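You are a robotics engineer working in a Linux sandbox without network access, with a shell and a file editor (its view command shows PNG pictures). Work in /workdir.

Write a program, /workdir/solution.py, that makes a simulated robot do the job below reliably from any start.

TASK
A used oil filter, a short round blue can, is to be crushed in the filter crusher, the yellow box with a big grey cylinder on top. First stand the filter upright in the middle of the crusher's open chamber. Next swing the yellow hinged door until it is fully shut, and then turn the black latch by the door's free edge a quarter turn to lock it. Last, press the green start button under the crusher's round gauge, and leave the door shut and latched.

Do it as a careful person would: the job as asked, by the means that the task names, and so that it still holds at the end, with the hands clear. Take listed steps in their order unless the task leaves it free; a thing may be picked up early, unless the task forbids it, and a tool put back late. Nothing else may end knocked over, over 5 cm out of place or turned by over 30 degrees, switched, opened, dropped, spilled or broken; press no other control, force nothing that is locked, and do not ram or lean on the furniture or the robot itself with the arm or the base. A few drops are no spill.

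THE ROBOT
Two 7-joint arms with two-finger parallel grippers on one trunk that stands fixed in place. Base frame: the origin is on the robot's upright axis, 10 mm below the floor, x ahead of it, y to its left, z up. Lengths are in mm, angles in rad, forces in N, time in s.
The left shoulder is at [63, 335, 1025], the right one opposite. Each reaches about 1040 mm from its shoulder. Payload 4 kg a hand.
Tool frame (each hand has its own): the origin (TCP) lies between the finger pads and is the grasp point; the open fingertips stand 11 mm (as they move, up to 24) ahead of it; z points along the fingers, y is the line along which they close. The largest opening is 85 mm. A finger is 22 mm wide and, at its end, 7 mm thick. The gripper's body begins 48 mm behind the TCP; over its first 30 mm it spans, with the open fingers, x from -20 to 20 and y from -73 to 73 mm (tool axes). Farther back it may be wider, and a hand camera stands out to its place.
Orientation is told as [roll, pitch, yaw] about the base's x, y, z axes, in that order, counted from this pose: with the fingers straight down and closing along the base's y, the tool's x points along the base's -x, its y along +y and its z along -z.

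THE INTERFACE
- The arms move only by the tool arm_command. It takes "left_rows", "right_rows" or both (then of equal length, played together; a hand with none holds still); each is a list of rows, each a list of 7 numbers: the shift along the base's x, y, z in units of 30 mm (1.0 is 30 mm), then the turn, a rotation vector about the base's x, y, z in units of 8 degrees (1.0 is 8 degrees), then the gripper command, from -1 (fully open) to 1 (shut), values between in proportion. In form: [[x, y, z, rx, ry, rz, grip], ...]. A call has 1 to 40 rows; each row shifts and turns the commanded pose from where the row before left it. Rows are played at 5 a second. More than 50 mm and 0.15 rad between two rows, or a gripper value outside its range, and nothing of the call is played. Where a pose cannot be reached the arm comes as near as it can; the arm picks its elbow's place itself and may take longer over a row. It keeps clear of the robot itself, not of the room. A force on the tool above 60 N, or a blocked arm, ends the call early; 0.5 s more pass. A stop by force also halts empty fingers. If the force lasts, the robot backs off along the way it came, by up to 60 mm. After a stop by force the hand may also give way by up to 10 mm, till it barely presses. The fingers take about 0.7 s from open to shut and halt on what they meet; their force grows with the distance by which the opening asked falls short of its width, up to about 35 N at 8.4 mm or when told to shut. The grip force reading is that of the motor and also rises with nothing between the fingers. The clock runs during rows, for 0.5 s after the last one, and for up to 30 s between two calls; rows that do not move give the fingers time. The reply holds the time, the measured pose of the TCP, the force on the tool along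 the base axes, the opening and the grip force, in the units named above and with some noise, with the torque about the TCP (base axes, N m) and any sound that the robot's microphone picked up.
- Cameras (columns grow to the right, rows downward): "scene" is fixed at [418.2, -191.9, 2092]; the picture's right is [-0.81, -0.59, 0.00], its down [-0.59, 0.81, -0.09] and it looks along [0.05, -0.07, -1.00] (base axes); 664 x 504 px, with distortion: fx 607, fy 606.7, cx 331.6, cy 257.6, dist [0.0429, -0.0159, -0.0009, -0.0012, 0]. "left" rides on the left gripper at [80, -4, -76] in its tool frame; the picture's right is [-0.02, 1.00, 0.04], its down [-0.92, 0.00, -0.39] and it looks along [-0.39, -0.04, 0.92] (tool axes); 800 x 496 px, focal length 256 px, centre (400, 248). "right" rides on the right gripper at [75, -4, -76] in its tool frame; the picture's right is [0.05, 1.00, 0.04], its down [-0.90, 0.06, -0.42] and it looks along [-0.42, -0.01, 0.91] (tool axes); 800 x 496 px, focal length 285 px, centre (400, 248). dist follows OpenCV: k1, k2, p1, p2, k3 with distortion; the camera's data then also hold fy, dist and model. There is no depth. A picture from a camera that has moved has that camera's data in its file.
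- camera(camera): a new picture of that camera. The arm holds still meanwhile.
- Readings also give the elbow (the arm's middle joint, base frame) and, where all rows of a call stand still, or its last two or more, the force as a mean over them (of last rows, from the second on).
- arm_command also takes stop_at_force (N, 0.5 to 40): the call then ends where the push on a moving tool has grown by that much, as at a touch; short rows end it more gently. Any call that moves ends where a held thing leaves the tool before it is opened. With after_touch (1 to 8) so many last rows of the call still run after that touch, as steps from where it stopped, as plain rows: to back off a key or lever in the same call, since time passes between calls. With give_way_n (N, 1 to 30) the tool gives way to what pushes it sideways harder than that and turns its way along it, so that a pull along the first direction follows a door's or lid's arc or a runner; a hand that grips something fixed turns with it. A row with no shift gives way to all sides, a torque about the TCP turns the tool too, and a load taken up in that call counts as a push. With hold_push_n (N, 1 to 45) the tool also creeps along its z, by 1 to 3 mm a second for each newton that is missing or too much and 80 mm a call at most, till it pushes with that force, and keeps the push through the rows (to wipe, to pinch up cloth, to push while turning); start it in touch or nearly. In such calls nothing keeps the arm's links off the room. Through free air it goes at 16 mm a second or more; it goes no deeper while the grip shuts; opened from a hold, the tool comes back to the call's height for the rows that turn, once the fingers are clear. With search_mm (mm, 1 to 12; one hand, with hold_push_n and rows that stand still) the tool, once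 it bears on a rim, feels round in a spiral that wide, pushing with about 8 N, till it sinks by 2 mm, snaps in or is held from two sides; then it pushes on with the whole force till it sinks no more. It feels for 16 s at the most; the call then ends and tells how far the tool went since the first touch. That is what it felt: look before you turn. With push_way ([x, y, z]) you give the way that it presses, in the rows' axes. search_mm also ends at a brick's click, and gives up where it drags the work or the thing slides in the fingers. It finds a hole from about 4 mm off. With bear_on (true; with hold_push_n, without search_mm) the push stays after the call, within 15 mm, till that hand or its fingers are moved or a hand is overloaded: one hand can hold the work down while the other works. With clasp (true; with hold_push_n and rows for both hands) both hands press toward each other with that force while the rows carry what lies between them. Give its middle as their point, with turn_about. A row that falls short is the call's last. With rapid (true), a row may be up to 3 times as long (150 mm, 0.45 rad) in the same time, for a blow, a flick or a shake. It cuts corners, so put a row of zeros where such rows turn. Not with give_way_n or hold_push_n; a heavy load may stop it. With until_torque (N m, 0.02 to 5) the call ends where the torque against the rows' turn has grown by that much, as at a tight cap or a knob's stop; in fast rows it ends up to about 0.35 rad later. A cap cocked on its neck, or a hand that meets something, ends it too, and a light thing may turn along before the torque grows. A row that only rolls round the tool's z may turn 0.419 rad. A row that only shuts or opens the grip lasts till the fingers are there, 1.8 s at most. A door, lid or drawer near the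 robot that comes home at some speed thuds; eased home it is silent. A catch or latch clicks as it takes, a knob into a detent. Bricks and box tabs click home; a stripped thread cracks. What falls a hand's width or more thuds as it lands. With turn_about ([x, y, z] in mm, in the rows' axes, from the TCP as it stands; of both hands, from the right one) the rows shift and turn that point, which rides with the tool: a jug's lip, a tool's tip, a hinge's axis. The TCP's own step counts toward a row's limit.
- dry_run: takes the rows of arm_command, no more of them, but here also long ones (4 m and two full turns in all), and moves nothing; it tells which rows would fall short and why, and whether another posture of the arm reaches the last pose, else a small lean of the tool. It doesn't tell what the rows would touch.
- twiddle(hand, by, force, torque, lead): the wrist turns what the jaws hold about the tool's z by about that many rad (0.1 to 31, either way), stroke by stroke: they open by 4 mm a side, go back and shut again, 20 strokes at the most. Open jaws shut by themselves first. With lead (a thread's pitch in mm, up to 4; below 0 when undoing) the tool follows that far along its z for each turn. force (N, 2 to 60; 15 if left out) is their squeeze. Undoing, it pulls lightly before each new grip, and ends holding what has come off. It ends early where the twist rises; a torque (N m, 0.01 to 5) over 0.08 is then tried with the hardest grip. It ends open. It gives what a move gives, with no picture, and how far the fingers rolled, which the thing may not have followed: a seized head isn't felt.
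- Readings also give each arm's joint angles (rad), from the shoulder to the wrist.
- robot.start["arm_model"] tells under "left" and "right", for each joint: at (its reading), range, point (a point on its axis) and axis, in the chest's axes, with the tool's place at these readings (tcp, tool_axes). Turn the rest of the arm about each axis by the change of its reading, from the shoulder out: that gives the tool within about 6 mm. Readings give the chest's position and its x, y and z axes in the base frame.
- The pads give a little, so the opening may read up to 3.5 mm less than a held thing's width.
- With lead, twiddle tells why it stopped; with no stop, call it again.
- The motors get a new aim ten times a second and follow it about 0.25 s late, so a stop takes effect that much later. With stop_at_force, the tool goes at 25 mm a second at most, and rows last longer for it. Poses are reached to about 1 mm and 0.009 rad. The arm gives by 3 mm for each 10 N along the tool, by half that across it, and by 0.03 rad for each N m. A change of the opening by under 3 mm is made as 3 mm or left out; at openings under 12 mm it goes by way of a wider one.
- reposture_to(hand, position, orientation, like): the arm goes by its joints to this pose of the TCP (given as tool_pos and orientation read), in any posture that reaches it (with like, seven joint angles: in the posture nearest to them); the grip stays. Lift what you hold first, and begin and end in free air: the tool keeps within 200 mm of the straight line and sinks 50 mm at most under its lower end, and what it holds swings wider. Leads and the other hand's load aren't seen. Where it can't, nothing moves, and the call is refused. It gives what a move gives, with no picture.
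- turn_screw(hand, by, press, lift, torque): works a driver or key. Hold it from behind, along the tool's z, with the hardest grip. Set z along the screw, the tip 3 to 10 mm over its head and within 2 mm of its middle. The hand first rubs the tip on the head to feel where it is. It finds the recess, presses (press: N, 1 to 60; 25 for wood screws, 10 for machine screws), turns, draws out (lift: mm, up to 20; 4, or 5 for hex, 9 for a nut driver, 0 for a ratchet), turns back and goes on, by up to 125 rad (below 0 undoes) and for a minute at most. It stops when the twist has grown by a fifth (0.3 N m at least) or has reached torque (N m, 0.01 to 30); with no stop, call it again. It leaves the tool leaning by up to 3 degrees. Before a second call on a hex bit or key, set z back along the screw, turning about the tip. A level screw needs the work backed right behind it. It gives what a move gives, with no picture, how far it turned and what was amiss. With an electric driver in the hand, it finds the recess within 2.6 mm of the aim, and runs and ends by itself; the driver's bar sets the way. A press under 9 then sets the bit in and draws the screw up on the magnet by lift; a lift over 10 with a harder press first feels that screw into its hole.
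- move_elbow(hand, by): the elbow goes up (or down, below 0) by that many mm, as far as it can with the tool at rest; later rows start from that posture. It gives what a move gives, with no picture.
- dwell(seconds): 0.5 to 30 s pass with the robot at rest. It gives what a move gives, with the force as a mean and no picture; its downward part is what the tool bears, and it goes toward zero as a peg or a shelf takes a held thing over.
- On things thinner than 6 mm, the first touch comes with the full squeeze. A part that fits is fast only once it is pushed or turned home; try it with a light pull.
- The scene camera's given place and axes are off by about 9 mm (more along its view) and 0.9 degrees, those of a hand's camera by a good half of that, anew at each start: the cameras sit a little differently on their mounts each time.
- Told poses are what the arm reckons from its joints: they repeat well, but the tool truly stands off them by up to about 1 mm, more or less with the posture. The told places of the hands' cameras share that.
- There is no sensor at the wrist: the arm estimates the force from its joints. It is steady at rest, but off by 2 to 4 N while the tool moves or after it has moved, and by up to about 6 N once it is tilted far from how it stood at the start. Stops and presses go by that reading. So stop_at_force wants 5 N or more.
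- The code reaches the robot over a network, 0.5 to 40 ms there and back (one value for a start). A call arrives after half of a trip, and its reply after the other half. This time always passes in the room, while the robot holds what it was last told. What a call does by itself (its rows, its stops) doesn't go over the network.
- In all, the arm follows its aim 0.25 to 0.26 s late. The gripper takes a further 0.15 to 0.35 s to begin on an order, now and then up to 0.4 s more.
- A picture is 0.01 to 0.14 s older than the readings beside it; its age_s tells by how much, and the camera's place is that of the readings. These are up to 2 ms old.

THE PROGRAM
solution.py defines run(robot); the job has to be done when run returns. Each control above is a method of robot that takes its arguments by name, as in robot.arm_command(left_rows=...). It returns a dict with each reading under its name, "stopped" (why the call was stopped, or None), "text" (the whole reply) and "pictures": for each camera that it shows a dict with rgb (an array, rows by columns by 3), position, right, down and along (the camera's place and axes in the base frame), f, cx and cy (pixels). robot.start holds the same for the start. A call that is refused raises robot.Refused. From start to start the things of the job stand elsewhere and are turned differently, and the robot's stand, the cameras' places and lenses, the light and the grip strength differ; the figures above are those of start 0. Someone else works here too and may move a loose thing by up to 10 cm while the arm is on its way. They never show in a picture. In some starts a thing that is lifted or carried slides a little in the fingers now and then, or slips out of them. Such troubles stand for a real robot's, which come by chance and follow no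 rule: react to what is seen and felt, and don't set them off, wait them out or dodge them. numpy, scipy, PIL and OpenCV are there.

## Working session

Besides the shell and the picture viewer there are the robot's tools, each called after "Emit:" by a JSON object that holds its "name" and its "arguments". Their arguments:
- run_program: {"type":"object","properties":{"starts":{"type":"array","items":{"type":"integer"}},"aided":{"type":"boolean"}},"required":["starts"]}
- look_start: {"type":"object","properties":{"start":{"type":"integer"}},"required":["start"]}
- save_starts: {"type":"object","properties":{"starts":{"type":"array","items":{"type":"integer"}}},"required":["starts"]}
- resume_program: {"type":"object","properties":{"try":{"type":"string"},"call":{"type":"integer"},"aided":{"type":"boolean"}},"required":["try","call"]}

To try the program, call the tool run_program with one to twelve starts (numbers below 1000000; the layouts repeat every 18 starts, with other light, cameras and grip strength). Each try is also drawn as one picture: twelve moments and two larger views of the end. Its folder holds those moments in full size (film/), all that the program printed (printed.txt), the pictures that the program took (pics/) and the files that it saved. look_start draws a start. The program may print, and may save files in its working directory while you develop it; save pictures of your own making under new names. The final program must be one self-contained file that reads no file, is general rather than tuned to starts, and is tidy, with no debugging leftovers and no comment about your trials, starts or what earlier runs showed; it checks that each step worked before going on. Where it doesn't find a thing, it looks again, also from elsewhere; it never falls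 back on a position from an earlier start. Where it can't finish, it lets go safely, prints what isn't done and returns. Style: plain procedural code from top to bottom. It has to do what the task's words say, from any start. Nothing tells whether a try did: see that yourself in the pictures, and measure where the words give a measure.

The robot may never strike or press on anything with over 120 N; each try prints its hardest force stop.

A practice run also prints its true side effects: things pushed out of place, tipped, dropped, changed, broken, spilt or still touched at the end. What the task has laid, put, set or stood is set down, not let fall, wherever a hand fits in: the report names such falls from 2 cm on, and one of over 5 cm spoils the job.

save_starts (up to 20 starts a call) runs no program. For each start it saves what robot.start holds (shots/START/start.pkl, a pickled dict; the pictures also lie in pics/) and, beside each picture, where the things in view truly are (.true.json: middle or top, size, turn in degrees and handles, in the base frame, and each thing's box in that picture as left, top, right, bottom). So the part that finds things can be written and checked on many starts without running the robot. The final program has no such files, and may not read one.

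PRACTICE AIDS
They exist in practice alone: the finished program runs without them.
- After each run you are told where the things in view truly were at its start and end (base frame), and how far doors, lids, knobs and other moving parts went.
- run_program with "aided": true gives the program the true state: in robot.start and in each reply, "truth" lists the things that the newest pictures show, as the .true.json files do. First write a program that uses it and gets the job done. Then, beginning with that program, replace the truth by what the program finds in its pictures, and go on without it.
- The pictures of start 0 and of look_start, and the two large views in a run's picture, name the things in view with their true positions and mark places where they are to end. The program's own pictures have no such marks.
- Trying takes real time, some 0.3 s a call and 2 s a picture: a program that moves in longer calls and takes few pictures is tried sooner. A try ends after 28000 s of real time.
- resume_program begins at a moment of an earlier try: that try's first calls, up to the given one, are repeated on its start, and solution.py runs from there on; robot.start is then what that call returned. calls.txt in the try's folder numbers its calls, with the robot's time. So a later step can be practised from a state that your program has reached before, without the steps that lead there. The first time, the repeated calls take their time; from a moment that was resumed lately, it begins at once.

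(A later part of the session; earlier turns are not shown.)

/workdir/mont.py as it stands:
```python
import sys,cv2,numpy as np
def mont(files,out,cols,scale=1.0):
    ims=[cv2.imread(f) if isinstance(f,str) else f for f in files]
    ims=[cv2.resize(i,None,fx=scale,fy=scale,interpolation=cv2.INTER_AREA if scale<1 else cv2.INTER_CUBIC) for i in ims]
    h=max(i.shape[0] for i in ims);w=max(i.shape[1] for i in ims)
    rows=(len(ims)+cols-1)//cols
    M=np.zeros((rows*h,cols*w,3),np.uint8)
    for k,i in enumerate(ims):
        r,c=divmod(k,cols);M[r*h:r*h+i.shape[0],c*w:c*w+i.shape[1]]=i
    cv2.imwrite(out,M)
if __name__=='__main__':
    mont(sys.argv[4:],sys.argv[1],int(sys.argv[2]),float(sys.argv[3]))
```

```bash
cd /workdir; mkdir -p dev; cat > dev/base.py <<'E'
import numpy as np, cv2, pickle
from scipy.spatial.transform import Rotation as Rot
from scipy.optimize import least_squares

DOWN = np.diag([-1.0, 1.0, -1.0])
def rz(a): return Rot.from_rotvec([0,0,a]).as_matrix()
def tool_axes(az, tilt, roll=0.0):
    z=np.array([np.cos(az)*np.cos(tilt),np.sin(az)*np.cos(tilt),-np.sin(tilt)])
    y=np.array([np.sin(az),-np.cos(az),0.0])
    return np.column_stack([np.cross(y,z),y,z])@rz(roll)
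def pose(r,h):
    return np.array(r[h+'_tool_pos'],float), Rot.from_euler('xyz',r[h+'_orientation']).as_matrix()@DOWN
def rpy(R): return Rot.from_matrix(R@DOWN).as_euler('xyz')
def fk(m,q,chest=(0,0,1025.)):
    R=np.eye(3);t=np.array(chest,float);P=[];A=[]
    for i in range(7):
        p=np.array(m['point'][i]);a=np.array(m['axis'][i])
        P.append(R@p+t);A.append(R@a)
        Ri=Rot.from_rotvec(a/np.linalg.norm(a)*(q[i]-m['at'][i])).as_matrix()
        t=t+R@(p-Ri@p);R=R@Ri
    return R@np.array(m['tcp'])+t,R@np.array(m['tool_axes']).T,np.array(P),np.array(A)
def ik(m,p,R,q0,qn=None):
    lo,hi=np.array(m['range']).T
    qn=np.array(q0 if qn is None else qn,float)
    def f(q):
        a,B,P,_=fk(m,q)
        return np.r_[a-p,300*Rot.from_matrix(B@R.T).as_rotvec(),0.5*(q-qn),0.01*(1450-P[3][2])]
    s=least_squares(f,np.clip(q0,lo+.06,hi-.06),bounds=(lo+.05,hi-.05))
    return s.x,np.linalg.norm(s.fun[:6])
def rows_to(p0,R0,p1,R1,g,step=30,turn=.12):
    d=p1-p0;w=Rot.from_matrix(R1@R0.T).as_rotvec()
    n=max(1,int(np.ceil(max(np.linalg.norm(d)/step,np.linalg.norm(w)/turn))))
    return [list(d/n/30)+list(np.degrees(w)/n/8)+[g]]*n
S={}
def show(r,h,tag=''):
    print(tag,'t',r['clock'],r[h+'_tool_pos'],r[h+'_orientation'],'F',r[h+'_ft_force'],'T',r[h+'_ft_torque'],'w',r[h+'_grip_width'],r[h+'_gripper_force'],'q',r[h+'_joint angles'],'el',r[h+'_elbow'],r['stopped'],list(r.get('pictures',{})))
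def go(robot,h,p,R,g,step=30,turn=.12,tag='',**k):
    p0,R0=pose(S['r'],h)
    rows=rows_to(p0,R0,np.array(p,float),R,g,step,turn)
    for i in range(0,len(rows),40):
        S['r']=robot.arm_command(**{h+'_rows':rows[i:i+40]},**k)
        if S['r']['stopped']:break
    show(S['r'],h,tag)
    return S['r']
E
cat dev/base.py > solution.py; cat >> solution.py <<'E'
def run(robot):
    r=S['r']=robot.start
    print(r['truth'])
    T={t['name']:t for t in (r['truth']['things'] if isinstance(r['truth'],dict) else r['truth'])}
    o=np.array(T['filter crusher chamber']['top']);ax=T['filter crusher door latch']['axis'];yaw=np.arctan2(ax[1],ax[0])
    W=lambda *p:o+rz(yaw)@np.array(p,float)
    h='right';m=r['arm_model'][h]
    p=W(-430,-150,260);R=tool_axes(yaw+.2,.35)
    q,e=ik(m,p,R,[0,-.3,0,2,0,0,0]);print(q,e)
    S['r']=robot.reposture_to(hand=h,position=list(p),orientation=list(rpy(R)),like=list(q))
    print(S['r']['text'])
    shots=[]
    def snap():
        c=robot.camera(camera=h);shots.append(dict(pic=c['pictures'][h],r={k:v for k,v in S['r'].items() if k!='pictures'},truth=c.get('truth')))
        return c
    c=snap();print(c['text'],c.keys())
    print(robot.dry_run(right_rows=[[30,0,0,0,0,0,-1]]))
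    print(robot.dry_run(right_rows=[[3,0,0,0,0,0,-1]]))
    for pp,a,t in [((-380,-60,100),0,.15),((-300,-20,50),0,.1),((-270,-130,120),0,0),((-270,-230,120),.6,0),((-270,-30,120),-.4,0.1),((-300,-100,300),.2,.5)]:
        rr=go(robot,h,W(*pp),tool_axes(yaw+a,t),-1)
        snap();robot.camera(camera='scene')
    print(rr['text'])
    pickle.dump(shots,open('shots.pkl','wb'))
E
```

```text
(no output)
```

Emit:
{"name": "run_program", "arguments": {"starts": [1], "aided": true}}

```text
start 1: the program ran to its end; ended at 20 s after 22 calls; force stops 0; side effects: none; picture: runs/004_start1/film.png
truly, at the start (base frame, mm): used oil filter middle [577.0, -226.0, 897.0], turned -66.0 degrees; filter crusher chamber top [890.0, -115.0, 902.0], turned -91.0 degrees; filter crusher door middle [638.0, 16.0, 994.0], turned to 102.4 degrees (shut 0.0, open 110.0); filter crusher door latch middle [732.0, -239.0, 1093.0], turned to 90.0 degrees (shut 0.0, open 90.0); filter crusher start button middle [760.0, -267.0, 942.0], slid to -0.0 (shut 0.0, open 5.0); filter dome middle [577.0, -226.0, 936.0], slid to 0.0 (shut 0.0, open 38.0)
truly, at the end (base frame, mm): used oil filter middle [577.0, -226.0, 897.0], turned -66.0 degrees; filter crusher chamber top [890.0, -115.0, 902.0], turned -91.0 degrees; filter crusher door middle [638.0, 16.0, 994.0], turned to 102.4 degrees (shut 0.0, open 110.0); filter crusher door latch middle [732.0, -239.0, 1093.0], turned to 90.0 degrees (shut 0.0, open 90.0); filter crusher start button middle [760.0, -267.0, 942.0], slid to -0.0 (shut 0.0, open 5.0); oil filter crusher gauge needle middle [744.0, -261.0, 1016.0], turned to -0.0 degrees (shut 0.0, open 270.0); filter dome middle [577.0, -226.0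, 936.0], slid to 0.0 (shut 0.0, open 38.0); crusher ram middle [890.0, -115.0, 1083.0], slid to 0.1 (shut 0.0, open 85.0)
truly, parts that move: filter crusher door turns from 0 (shut) to 110 (open) degrees: 102.4 at the start, 102.4 to 102.4 on the way, 102.4 at the end; filter crusher door latch turns from 0 (shut) to 90 (open) degrees: 90 at the start, 90 to 90 on the way, 90 at the end; filter crusher start button slides from 0 (shut) to 5 (open) mm: -0 at the start, -0 to -0 on the way, -0 at the end; filter dome slides from 0 (shut) to 38 (open) mm: 0 at the start, 0 to 0 on the way, 0 at the end; oil filter crusher gauge needle turns from 0 (shut) to 270 (open) degrees: -0 at the start, -0 to -0 on the way, -0 at the end; crusher ram slides from 0 (shut) to 85 (open) mm: 0.1 at the start, 0.1 to 0.1 on the way, 0.1 at the end
r start button', 'centre': [760.0, -267.0, 942.0], 'handles': [[754.0, -267.0, 942.0]], 'moves': 'slides', 'axis': [1.0, -0.02, 0.0], 'now': -0.0, 'shut_open': [0.0, 5.0]}, {'name': 'filter dome', 'centre': [577.0, -226.0, 936.0], 'moves': 'slides', 'axis': [0.0, 0.0, -1.0], 'now': 0.0, 'shut_open': [0.0, 38.0]}, {'name': 'oil filter crusher gauge needle', 'centre': [744.0, -261.0, 1016.0], 'moves': 'turns', 'axis': [1.0, -0.02, 0.0], 'pivot': [767.0, -268.0, 1022.0], 'now': -0.0, 'shut_open': [0.0, 270.0]}], 'pictures': {}}
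 t 10.6 [467.5, -238.6, 1130.8] [0.012, 1.26, -2.988] F [1.0, 1.5, -0.5] T [-0.14, 0.2, 0.01] w 85.2 0.1 q [-0.618, -0.377, -0.654, 2.532, 0.496, -0.426, -0.63] el [-72.9, -244.0, 1415.1] None []
 t 12.8 [472.9, -234.1, 1125.4] [0.012, 1.26, -2.995] F [0.7, 1.8, 0.1] T [-0.22, 0.31, -0.05] w 85.2 0.1 q [-1.148, -0.592, -0.862, 2.531, 0.988, -0.724, -1.171] el [-45.1, -114.9, 1371.1] None []
 t 13.7 [482.0, -234.2, 1121.3] [0.019, 1.269, -3.002] F [-0.6, 2.2, 0.1] T [-0.22, 0.25, -0.13] w 85.2 0.1 q [-1.176, -0.56, -0.948, 2.531, 0.862, -0.695, -1.075] el [-35.1, -123.1, 1379.0] None []
 t 14.5 [484.8, -235.6, 1120.3] [0.021, 1.269, -2.992] F [-0.7, 2.3, -0.2] T [-0.17, 0.15, -0.2] w 85.2 0.1 q [-1.201, -0.543, -0.962, 2.531, 0.859, -0.716, -1.052] el [-27.7, -126.0, 1381.9] None []
 t 18.0 [549.4, -189.4, 1073.3] [0.072, 1.365, 3.08] F [-0.8, 2.4, -2.2] T [-0.23, -0.2, -0.15] w 85.2 0.1 q [-1.501, -0.728, -1.745, 2.374, -0.356, -0.539, -0.478] el [27.9, -46.9, 1335.0] None []
 t 19.8 [587.9, -209.1, 1201.9] [-0.002, 1.068, -2.958] F [0.7, 0.7, -1.3] T [-0.06, -0.01, -0.05] w 85.2 0.0 q [-0.634, -0.077, -0.815, 1.923, -0.155, 0.202, 0.106] el [26.0, -314.1, 1444.1] None []
clock: 19.8
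left_tool_pos: [366.3, 85.7, 1197.8]
left_orientation: [0.0, 0.0, 0.0]
left_ft_force: [0.3, 0.5, -0.2]
left_ft_torque: [-0.05, 0.07, 0.0]
left_grip_width: 85.2
left_gripper_force: 0.1
left_joint angles: [0.674, 0.204, 0.005, 1.14, -0.002, 1.798, 2.473]
left_elbow: [130.0, 280.9, 1437.1]
right_tool_pos: [587.9, -209.1, 1201.9]
right_orientation: [-0.002, 1.068, -2.958]
right_ft_force: [0.7, 0.7, -1.3]
right_ft_torque: [-0.06, -0.01, -0.05]
right_grip_width: 85.2
right_gripper_force: 0.0
right_joint angles: [-0.634, -0.077, -0.815, 1.923, -0.155, 0.202, 0.106]
right_elbow: [26.0, -314.1, 1444.1]
right joints allow a turn about the tool's z of: [4.189, -4.189]
chest position: [0.1, -0.0, 1024.8]
chest axes: [[1.0, 0.0, 0.0], [0.0, 1.0, 0.0], [0.0, 0.0, 1.0]]
```

```bash
cd /workdir/runs/004_start1; ls . pics; cut -c1-700 printed.txt | head -60 | grep -v '^left_\|^chest'; cat calls.txt | cut -c1-200
```

```text
.:
calls.txt
film
film.png
pics
printed.txt
shots.pkl
solution.py

pics:
000_left.json
000_left.png
000_right.json
000_right.png
000_scene.json
000_scene.png
003_right.json
003_right.png
007_right.json
007_right.png
008_scene.json
008_scene.png
010_right.json
010_right.png
011_scene.json
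011_scene.png
013_right.json
013_right.png
014_scene.json
014_scene.png
016_right.json
016_right.png
017_scene.json
017_scene.png
019_right.json
019_right.png
020_scene.json
020_scene.png
022_right.json
022_right.png
023_scene.json
023_scene.png
[{'name': 'used oil filter', 'centre': [577.0, -226.0, 897.0], 'size': [75.0, 75.0, 50.0], 'yaw': -66.0, 'tilt': 0, 'foot_top_z': [872.0, 922.0]}, {'name': 'filter crusher chamber', 'top': [890.0, -115.0, 902.0], 'size': [80.0, 80.0], 'yaw': -91.0}, {'name': 'filter crusher door', 'centre': [638.0, 16.0, 994.0], 'handles': [[573.0, 80.0, 994.0]], 'moves': 'turns', 'axis': [0.0, 0.0, -1.0], 'pivot': [751.0, -2.0, 882.0], 'now': 102.4, 'shut_open': [0.0, 110.0]}, {'name': 'filter crusher door latch', 'centre': [732.0, -239.0, 1093.0], 'handles': [[723.0, -239.0, 1088.0]], 'moves': 'turns', 'axis': [1.0, -0.02, 0.0], 'pivot': [741.0, -239.0, 1088.0], 'now': 90.0, 'shut_open': [0.0, 90.0]}, {'na
[ 0.1749754  -0.40708938 -0.00270275  2.45123053  0.02231348 -0.12338961
 -0.02246407] 0.002557063118850278
clock: 8.5
right_tool_pos: [457.3, -256.3, 1161.7]
right_orientation: [0.009, 1.223, -2.951]
right_ft_force: [0.5, 2.2, -2.1]
right_ft_torque: [-0.18, -0.11, -0.05]
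right_grip_width: 85.2
right_gripper_force: 0.0
right_joint angles: [0.187, -0.407, 0.003, 2.454, -0.014, -0.129, 0.017]
right_elbow: [-102.0, -366.1, 1410.9]
taken dict_keys(['stopped', 'text', 'taken', 'truth', 'pictures'])
{'stopped': None, 'text': 'right hand would fall short: row 1 (row 1: joint 4 at its end (1 is at the shoulder); short by 317.0 mm and 0.0 rad; no clear posture reaches the last pose from here)', 'right hand would fall short': 'row 1 (row 1: joint 4 at its end (1 is at the shoulder); short by 317.0 mm and 0.0 rad; no clear posture reaches the last pose from here)', 'truth': [{'name': 'used oil filter', 'centre': [577.0, -226.0, 897.0], 'size': [75.0, 75.0, 50.0], 'yaw': -66.0, 'tilt': 0, 'foot_top_z': [872.0, 922.0]}, {'name': 'filter crusher chamber', 'top': [890.0, -115.0, 902.0], 'size': [80.0, 80.0], 'yaw': -91.0}, {'name': 'filter crusher door', 'centre': [638.0, 16.0, 994.0], 'handles'
{'stopped': None, 'text': 'every row is in reach', 'every row is in reach': '', 'truth': [{'name': 'used oil filter', 'centre': [577.0, -226.0, 897.0], 'size': [75.0, 75.0, 50.0], 'yaw': -66.0, 'tilt': 0, 'foot_top_z': [872.0, 922.0]}, {'name': 'filter crusher chamber', 'top': [890.0, -115.0, 902.0], 'size': [80.0, 80.0], 'yaw': -91.0}, {'name': 'filter crusher door', 'centre': [638.0, 16.0, 994.0], 'handles': [[573.0, 80.0, 994.0]], 'moves': 'turns', 'axis': [0.0, 0.0, -1.0], 'pivot': [751.0, -2.0, 882.0], 'now': 102.4, 'shut_open': [0.0, 110.0]}, {'name': 'filter crusher door latch', 'centre': [732.0, -239.0, 1093.0], 'handles': [[723.0, -239.0, 1088.0]], 'moves': 'turns', 'axis': [1.0, -0
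 t 10.6 [467.5, -238.6, 1130.8] [0.012, 1.26, -2.988] F [1.0, 1.5, -0.5] T [-0.14, 0.2, 0.01] w 85.2 0.1 q [-0.618, -0.377, -0.654, 2.532, 0.496, -0.426, -0.63] el [-72.9, -244.0, 1415.1] None []
 t 12.8 [472.9, -234.1, 1125.4] [0.012, 1.26, -2.995] F [0.7, 1.8, 0.1] T [-0.22, 0.31, -0.05] w 85.2 0.1 q [-1.148, -0.592, -0.862, 2.531, 0.988, -0.724, -1.171] el [-45.1, -114.9, 1371.1] None []
 t 13.7 [482.0, -234.2, 1121.3] [0.019, 1.269, -3.002] F [-0.6, 2.2, 0.1] T [-0.22, 0.25, -0.13] w 85.2 0.1 q [-1.176, -0.56, -0.948, 2.531, 0.862, -0.695, -1.075] el [-35.1, -123.1, 1379.0] None []
 t 14.5 [484.8, -235.6, 1120.3] [0.021, 1.269, -2.992] F [-0.7, 2.3, -0.2] T [-0.17, 0.15, -0.2] w 85.2 0.1 q [-1.201, -0.543, -0.962, 2.531, 0.859, -0.716, -1.052] el [-27.7, -126.0, 1381.9] None []
 t 18.0 [549.4, -189.4, 1073.3] [0.072, 1.365, 3.08] F [-0.8, 2.4, -2.2] T [-0.23, -0.2, -0.15] w 85.2 0.1 q [-1.501, -0.728, -1.745, 2.374, -0.356, -0.539, -0.478] el [27.9, -46.9, 1335.0] None []
 t 19.8 [587.9, -209.1, 1201.9] [-0.002, 1.068, -2.958] F [0.7, 0.7, -1.3] T [-0.06, -0.01, -0.05] w 85.2 0.0 q [-0.634, -0.077, -0.815, 1.923, -0.155, 0.202, 0.106] el [26.0, -314.1, 1444.1] None []
clock: 19.8
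right_tool_pos: [587.9, -209.1, 1201.9]
right_orientation: [-0.002, 1.068, -2.958]
right_ft_force: [0.7, 0.7, -1.3]
right_ft_torque: [-0.06, -0.01, -0.05]
right_grip_width: 85.2
right_gripper_force: 0.0
right_joint angles: [-0.634, -0.077, -0.815, 1.923, -0.155, 0.202, 0.106]
right_elbow: [26.0, -314.1, 1444.1]
right joints allow a turn about the tool's z of: [4.189, -4.189]
1 8.5 s reposture_to
2 8.5 s camera
3 8.6 s dry_run
4 8.6 s dry_run
5 10.6 s arm_command
6 10.6 s camera
7 10.6 s camera
8 12.8 s arm_command
9 12.8 s camera
10 12.8 s camera
11 13.7 s arm_command
12 13.7 s camera
13 13.8 s camera
14 14.5 s arm_command
15 14.5 s camera
16 14.5 s camera
17 18.0 s arm_command
18 18.0 s camera
19 18.0 s camera
20 19.8 s arm_command
21 19.8 s camera
22 19.8 s camera
```

```bash
cd /workdir; python3 mont.py pics/m1.png 2 1.2 runs/004_start1/pics/{003_right,019_right,022_right,020_scene}.png; python3 - <<'E'
import pickle
s=pickle.load(open('/workdir/runs/004_start1/shots.pkl','rb'))
print(s[1]['r']['text'][-600:]); print(s[1]['r'].keys())
print(s[5]['r']['text'][-400:])
E
```

```text
5, -238.6, 1130.8]
right_orientation: [0.012, 1.26, -2.988]
right_ft_force: [1.0, 1.5, -0.5]
right_ft_torque: [-0.14, 0.2, 0.01]
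right_grip_width: 85.2
right_gripper_force: 0.1
right_joint angles: [-0.618, -0.377, -0.654, 2.532, 0.496, -0.426, -0.63]
right_elbow: [-72.9, -244.0, 1415.1]
right hand out of reach, approached as far as the arm can: row 2 (row 2: joint 4 at its end (1 is at the shoulder); short by 17.0 mm and 0.035 rad)
right joints allow a turn about the tool's z of: [3.142, -2.094]
chest position: [0.1, -0.0, 1024.8]
chest axes: [[1.0, 0.0, 0.0], [0.0, 1.0, 0.0], [0.0, 0.0, 1.0]]
dict_keys(['stopped', 'text', 'clock', 'left_tool_pos', 'left_orientation', 'left_ft_force', 'left_ft_torque', 'left_grip_width', 'left_gripper_force', 'left_joint angles', 'left_elbow', 'right_tool_pos', 'right_orientation', 'right_ft_force', 'right_ft_torque', 'right_grip_width', 'right_gripper_force', 'right_joint angles', 'right_elbow', 'right hand out of reach, approached as far as the arm can', "right joints allow a turn about the tool's z of", 'chest position', 'chest axes', 'truth'])
gles: [-1.501, -0.728, -1.745, 2.374, -0.356, -0.539, -0.478]
right_elbow: [27.9, -46.9, 1335.0]
right hand out of reach, approached as far as the arm can: row 4 (row 4: the arm would meet the robot's body; short by 18.0 mm and 0.052 rad)
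right joints allow a turn about the tool's z of: [3.316, 0.0]
chest position: [0.1, -0.0, 1024.8]
chest axes: [[1.0, 0.0, 0.0], [0.0, 1.0, 0.0], [0.0, 0.0, 1.0]]
```

View /workdir/pics/m1.png

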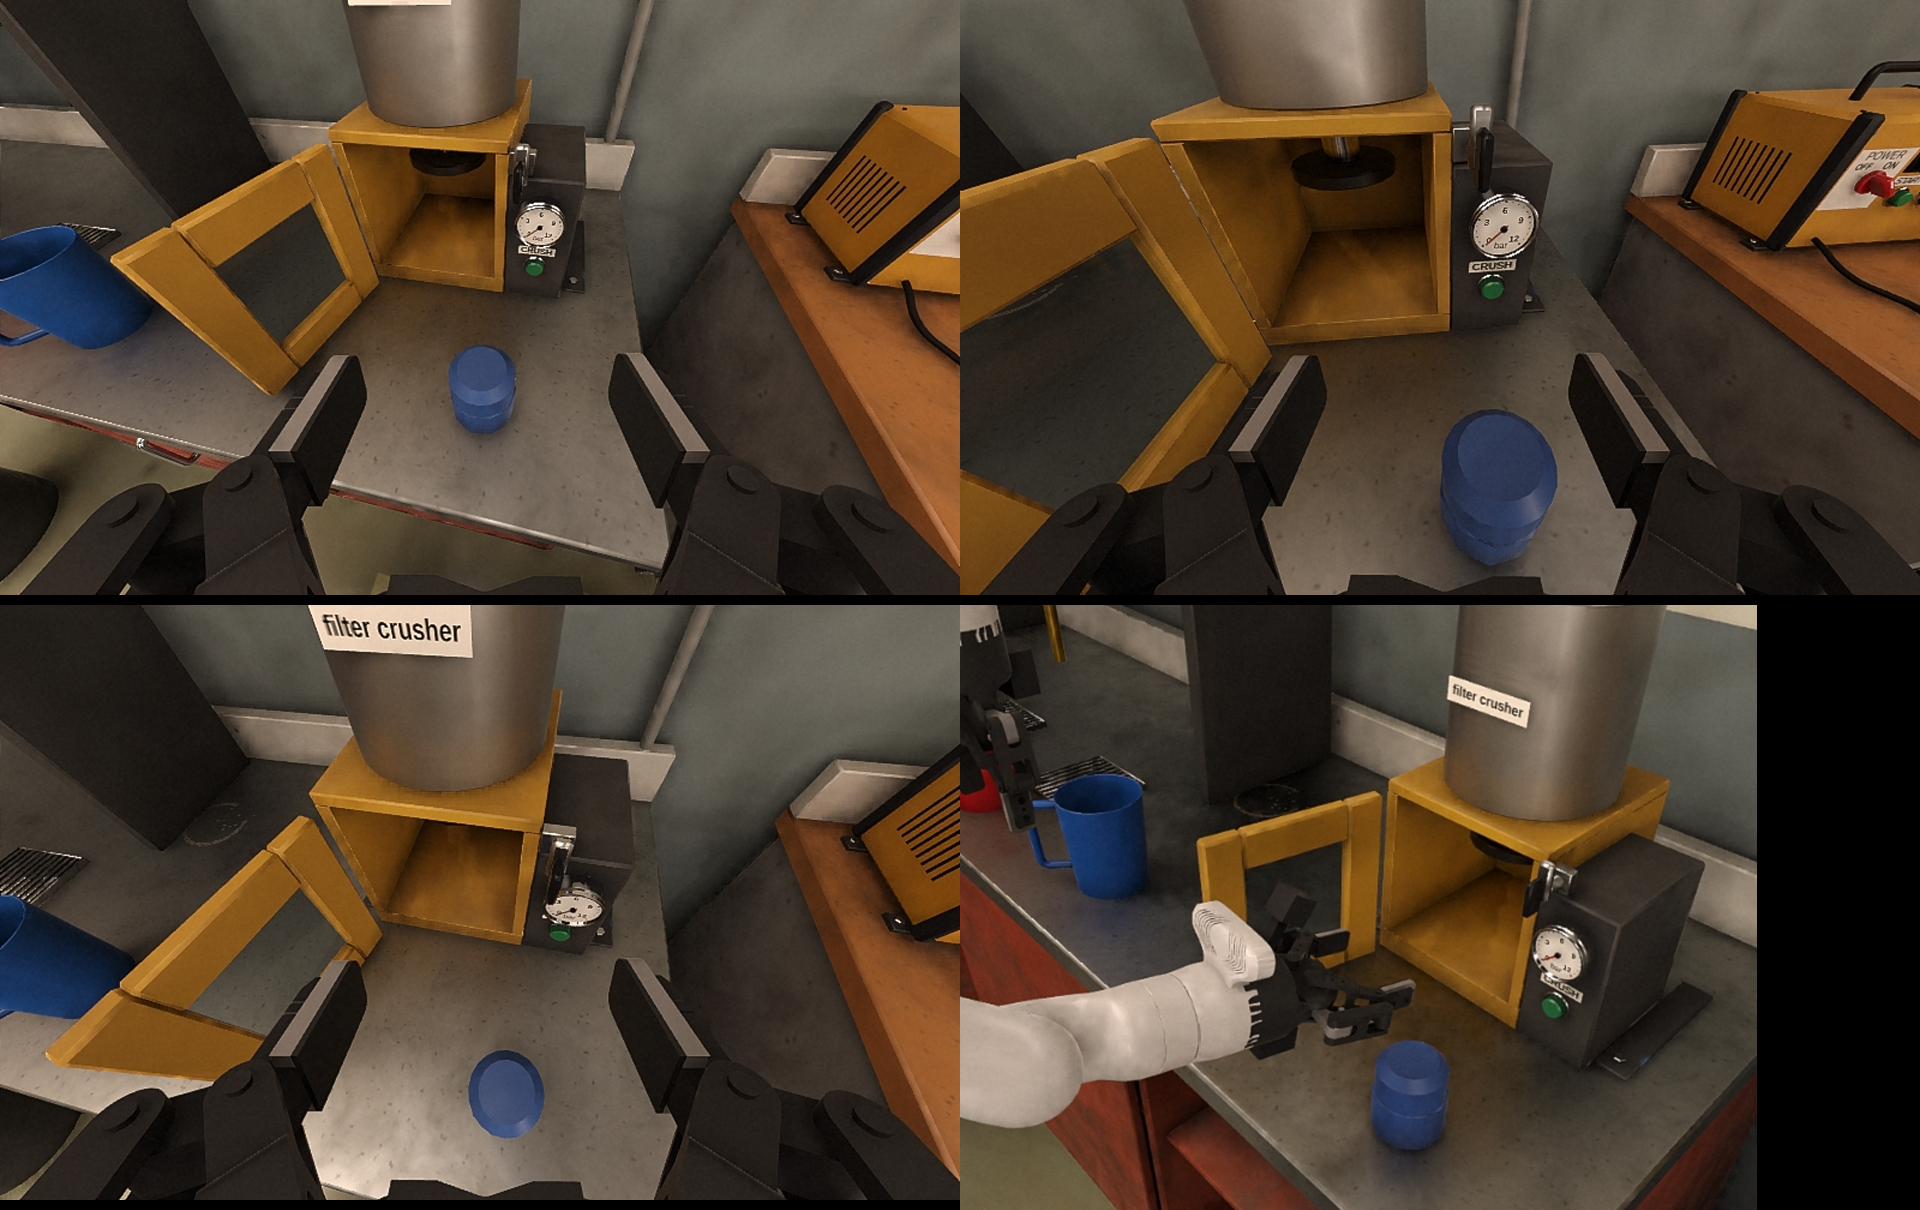

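```bash
cd /workdir; python3 - <<'E'
s=open('dev/base.py').read()
s=s.replace("S['r']=robot.arm_command(**{h+'_rows':rows[i:i+40]},**k)","rr=robot.arm_command(**{h+'_rows':rows[i:i+40]},**k);S['r']={**S['r'],**rr}\n        ex=[l for l in rr['text'].split('\\n') if not l.startswith(('left_','right_','chest','clock')) and 'joints allow' not in l]\n        if ex:print('   !!',ex)")
s=s.replace(",list(r.get('pictures',{})))",")")
s+='''
shots=[]
def snap(robot,h):
    c=robot.camera(camera=h);shots.append(dict(cam=h,pic=c['pictures'][h],r={k:v for k,v in S['r'].items() if k!='pictures'},truth=c.get('truth')))
    pickle.dump(shots,open('shots.pkl','wb'))
    return c
def repost(robot,h,p,R,q0):
    q,e=ik(robot.start['arm_model'][h],np.array(p,float),R,q0);print('ik',q.round(2),e)
    S['r']={**S['r'],**robot.reposture_to(hand=h,position=list(p),orientation=list(rpy(R)),like=list(q))}
    show(S['r'],h,'rep')
'''
open('dev/base.py','w').write(s)
E
cat dev/base.py > solution.py; cat >> solution.py <<'E'
def run(robot):
    r=S['r']=robot.start
    T={t['name']:t for t in r['truth']}
    o=np.array(T['filter crusher chamber']['top']);ax=T['filter crusher door latch']['axis'];yaw=np.arctan2(ax[1],ax[0])
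    W=lambda *p:o+rz(yaw)@np.array(p,float)
    repost(robot,'right',[560,-560,1280],tool_axes(-.2,0),[0,-.3,0,2,0,0,0])
    h='left'
    repost(robot,h,W(-360,-60,300),tool_axes(yaw-.2,.35),[.8,0,0,2,0,0,0]);snap(robot,h)
    for pp,a,t in [((-330,-100,170),0,.1),((-220,-20,130),0,0),((-190,0,45),0,0.02),((-220,-20,130),0,0),((-240,-130,140),0,0),((-220,-190,140),.5,0),((-220,-70,140),-.25,0.),((-230,-120,260),0,.6),((-360,-60,300),-.2,.35)]:
        go(robot,h,W(*pp),tool_axes(yaw+a,t),-1)
        snap(robot,h)
    go(robot,h,W(-330,230,280),tool_axes(-1.1,.8),-1);snap(robot,h)
    go(robot,h,W(-330,290,200),tool_axes(-1.2,.5),-1);snap(robot,h)
    go(robot,h,W(-330,230,330),tool_axes(-1.1,.5),-1)
    go(robot,h,[440,-300,1235],tool_axes(-1.57,-.4),-1);snap(robot,h)
    go(robot,'right',[560,-560,1280],tool_axes(0,0),-1);snap(robot,h)
    go(robot,'right',[560,-560,1280],tool_axes(0,0,1.5708),-1);snap(robot,h)
    go(robot,'right',[560,-560,1280],tool_axes(0,0,-1.5708),1);snap(robot,h);snap(robot,'right')
E
```

```text
(no output)
```

Emit:
{"name": "run_program", "arguments": {"starts": [1], "aided": true}}

```text
start 1: the program ran to its end; ended at 58 s after 35 calls; force stops 0; side effects: none; picture: runs/005_start1/film.png
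truly, at the start (base frame, mm): used oil filter middle [577.0, -226.0, 897.0], turned -66.0 degrees; filter crusher chamber top [890.0, -115.0, 902.0], turned -91.0 degrees; filter crusher door middle [638.0, 16.0, 994.0], turned to 102.4 degrees (shut 0.0, open 110.0); filter crusher door latch middle [732.0, -239.0, 1093.0], turned to 90.0 degrees (shut 0.0, open 90.0); filter crusher start button middle [760.0, -267.0, 942.0], slid to -0.0 (shut 0.0, open 5.0); filter dome middle [577.0, -226.0, 936.0], slid to 0.0 (shut 0.0, open 38.0)
truly, at the end (base frame, mm): used oil filter middle [577.0, -226.0, 897.0], turned -66.0 degrees; filter crusher chamber top [890.0, -115.0, 902.0], turned -91.0 degrees; filter crusher door middle [638.0, 16.0, 994.0], turned to 102.4 degrees (shut 0.0, open 110.0); filter crusher door latch middle [732.0, -239.0, 1093.0], turned to 90.0 degrees (shut 0.0, open 90.0); filter crusher start button middle [760.0, -267.0, 942.0], slid to -0.0 (shut 0.0, open 5.0); filter dome middle [577.0, -226.0, 936.0], slid to 0.0 (shut 0.0, open 38.0); oil filter crusher gauge needle middle [744.0, -261.0, 1016.0], turned to -0.0 degrees (shut 0.0, open 270.0)
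truly, parts that move: filter crusher door turns from 0 (shut) to 110 (open) degrees: 102.4 at the start, 102.4 to 102.4 on the way, 102.4 at the end; filter crusher door latch turns from 0 (shut) to 90 (open) degrees: 90 at the start, 90 to 90 on the way, 90 at the end; filter crusher start button slides from 0 (shut) to 5 (open) mm: -0 at the start, -0 to -0 on the way, -0 at the end; filter dome slides from 0 (shut) to 38 (open) mm: 0 at the start, 0 to 0 on the way, 0 at the end; oil filter crusher gauge needle turns from 0 (shut) to 270 (open) degrees: -0 at the start, -0 to -0 on the way, -0 at the end; crusher ram slides from 0 (shut) to 85 (open) mm: 0.1 at the start, 0.1 to 0.1 on the way, 0.1 at the end
31, 1.091, -1.311, -1.171, 0.913] el [225.0, -3.9, 1221.0] None
   !! ['left hand out of reach, approached as far as the arm can: row 3 (row 3: joint 4 at its end (1 is at the shoulder); short by 6.0 mm and 0.035 rad)']
 t 27.8 [656.3, -270.1, 1042.6] [1.935, 1.565, -0.969] F [0.4, 0.2, -2.3] T [-0.05, -0.41, 0.07] w 85.2 0.1 q [1.155, 1.531, 0.002, 0.038, -1.571, -1.391, 1.566] el [235.0, -51.9, 1040.9] None
 t 30.1 [669.2, -180.5, 1042.3] [-2.166, 1.567, 0.698] F [-1.5, 1.0, -2.0] T [-0.23, -0.16, -0.05] w 85.2 0.1 q [1.042, 0.904, 0.175, 1.566, -0.819, -0.976, 0.374] el [231.9, 46.9, 1284.0] None
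 t 32.7 [656.8, -231.0, 1161.6] [-0.009, 0.97, 3.115] F [-0.9, -3.2, -0.5] T [0.25, -0.17, 0.47] w 85.2 0.0 q [0.972, 0.99, -0.297, 0.346, -2.051, -1.316, 2.086] el [261.8, 42.9, 1257.0] None
 t 34.7 [529.4, -167.8, 1202.8] [0.007, 1.216, 2.927] F [-0.9, 0.4, -1.0] T [-0.19, -0.01, 0.11] w 85.2 0.1 q [1.012, 0.438, -0.229, 1.457, -1.689, -0.969, 1.422] el [158.9, 182.3, 1405.9] None
 t 39.5 [564.9, 120.3, 1181.3] [0.0, 0.779, 2.044] F [-2.0, 1.9, -1.5] T [-0.38, -0.1, 0.13] w 85.2 0.1 q [-0.532, 1.159, -2.262, 1.435, -1.918, -1.482, 3.058] el [381.9, 539.2, 1197.8] None
   !! ['left hand out of reach, approached as far as the arm can: row 3 (row 3: joint 7 at its end (1 is at the shoulder); short by 7.0 mm and 0.035 rad)']
 t 41.9 [565.2, 162.4, 1126.8] [0.012, 0.967, 1.986] F [-2.5, 0.9, -1.7] T [-0.26, 0.06, 0.24] w 85.2 0.0 q [-0.309, 1.637, -2.871, 1.677, -1.489, -1.909, 3.063] el [455.1, 475.0, 998.0] None
 t 43.3 [564.6, 121.6, 1232.1] [0.0, 1.07, 2.047] F [-2.3, 1.3, -3.3] T [-0.49, -0.09, 0.15] w 85.2 0.1 q [-0.407, 1.391, -2.669, 1.574, -1.597, -1.602, 2.946] el [433.0, 509.2, 1102.8] None
 t 47.5 [440.7, -299.5, 1235.8] [-3.133, 1.173, -1.566] F [-4.1, 3.4, -5.8] T [-0.68, 0.52, 0.46] w 85.2 0.0 q [0.225, 1.759, -2.115, 1.562, -0.754, -0.161, 2.597] el [466.7, 252.0, 951.1] None
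 t 48.5 [560.4, -559.9, 1279.9] [-0.768, 1.567, 2.375] F [0.4, 2.8, -2.1] T [-0.15, -0.16, -0.2] w 85.2 0.1 q [-0.333, 0.066, 0.586, 2.061, 1.171, -1.042, -0.934] el [88.1, -346.0, 1443.9] None
 t 51.9 [559.7, -560.2, 1280.5] [-1.569, 0.003, 1.573] F [-0.2, 2.3, -1.5] T [-0.15, 0.07, -0.22] w 85.2 0.0 q [-0.387, 0.066, 0.534, 2.059, 1.171, -1.044, -2.496] el [87.0, -348.0, 1443.9] None
 t 57.8 [560.1, -559.3, 1280.1] [1.567, 0.002, -1.565] F [0.5, 1.9, -2.4] T [-0.05, -0.11, -0.13] w 0.0 58.6 q [-0.349, 0.068, 0.574, 2.058, 1.176, -1.047, 0.637] el [88.2, -346.9, 1444.0] None
```

```bash
cd /workdir/runs/005_start1; head -12 printed.txt | cut -c1-250; ls pics/*.png | tr '\n' ' '; cd /workdir; python3 mont.py pics/m1.png 3 0.8 $(ls runs/005_start1/pics/*_left.png | tail -n +3) 
```

```text
ik [-0.31 -0.03  0.39  2.16  0.81 -0.73 -0.66] 0.004747373985385415
solution.py:62: UserWarning: Gimbal lock detected. Setting third angle to zero since it is not possible to uniquely determine all angles.
  repost(robot,'right',[560,-560,1280],tool_axes(-.2,0),[0,-.3,0,2,0,0,0])
rep t 10.4 [560.0, -560.0, 1280.2] [-0.379, 1.57, 2.562] F [0.7, 1.5, -0.4] T [-0.02, 0.19, -0.15] w 85.2 0.0 q [-0.225, -0.038, 0.473, 2.155, 0.812, -0.716, -0.653] el [45.0, -333.1, 1444.9] None
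ik [ 1.03  0.44 -0.21  1.46 -1.69 -0.96  1.41] 0.007618255025741568
rep t 19.2 [528.5, -167.7, 1202.0] [0.005, 1.225, 2.923] F [-0.6, -0.7, -2.0] T [-0.06, -0.19, 0.23] w 85.2 0.1 q [1.028, 0.436, -0.208, 1.471, -1.679, -0.96, 1.403] el [156.0, 182.0, 1407.0] None
 t 20.7 [557.7, -209.1, 1073.8] [-0.006, 1.475, 3.121] F [-1.1, -0.9, -0.5] T [-0.16, -0.02, 0.25] w 85.2 0.1 q [1.201, 0.866, -0.047, 1.374, -1.396, -1.255, 0.899] el [181.1, 33.0, 1298.0] None
 t 22.2 [670.0, -130.0, 1029.2] [0.229, 1.564, -2.941] F [-2.8, 0.3, -1.6] T [-0.2, -0.25, 0.04] w 85.2 0.0 q [1.019, 0.941, 0.066, 1.504, -1.103, -1.147, 0.578] el [242.9, 42.9, 1271.9] None
 t 23.4 [700.7, -110.8, 947.8] [-0.025, 1.557, 3.102] F [-1.8, 0.7, -1.7] T [-0.21, -0.26, 0.1] w 85.2 0.1 q [0.972, 1.101, 0.093, 1.463, -1.037, -1.159, 0.443] el [276.0, 23.1, 1214.9] None
 t 24.7 [669.2, -130.5, 1031.5] [0.108, 1.562, -3.052] F [-1.1, 0.5, -3.3] T [-0.19, -0.38, 0.05] w 85.2 0.1 q [1.028, 0.939, 0.073, 1.496, -1.124, -1.143, 0.593] el [240.0, 42.0, 1273.0] None
 t 26.1 [647.6, -240.3, 1042.3] [-1.351, 1.565, 1.776] F [-0.9, 1.4, -3.5] T [-0.21, -0.42, -0.11] w 85.2 0.1 q [1.126, 1.084, 0.031, 1.091, -1.311, -1.171, 0.913] el [225.0, -3.9, 1221.0] None
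   !! ['left hand out of reach, approached as far as the arm can: row 3 (row 3: joint 4 at its end (1 is at the shoulder); short by 6.0 mm and 0.035 rad)']
pics/000_left.png pics/000_right.png pics/000_scene.png pics/005_left.png pics/007_left.png pics/009_left.png pics/011_left.png pics/014_left.png pics/016_left.png pics/018_left.png pics/021_left.png pics/023_left.png pics/025_left.png pics/028_left.png pics/030_left.png pics/034_left.png pics/036_left.png pics/038_left.png pics/041_left.png pics/042_right.png 
```

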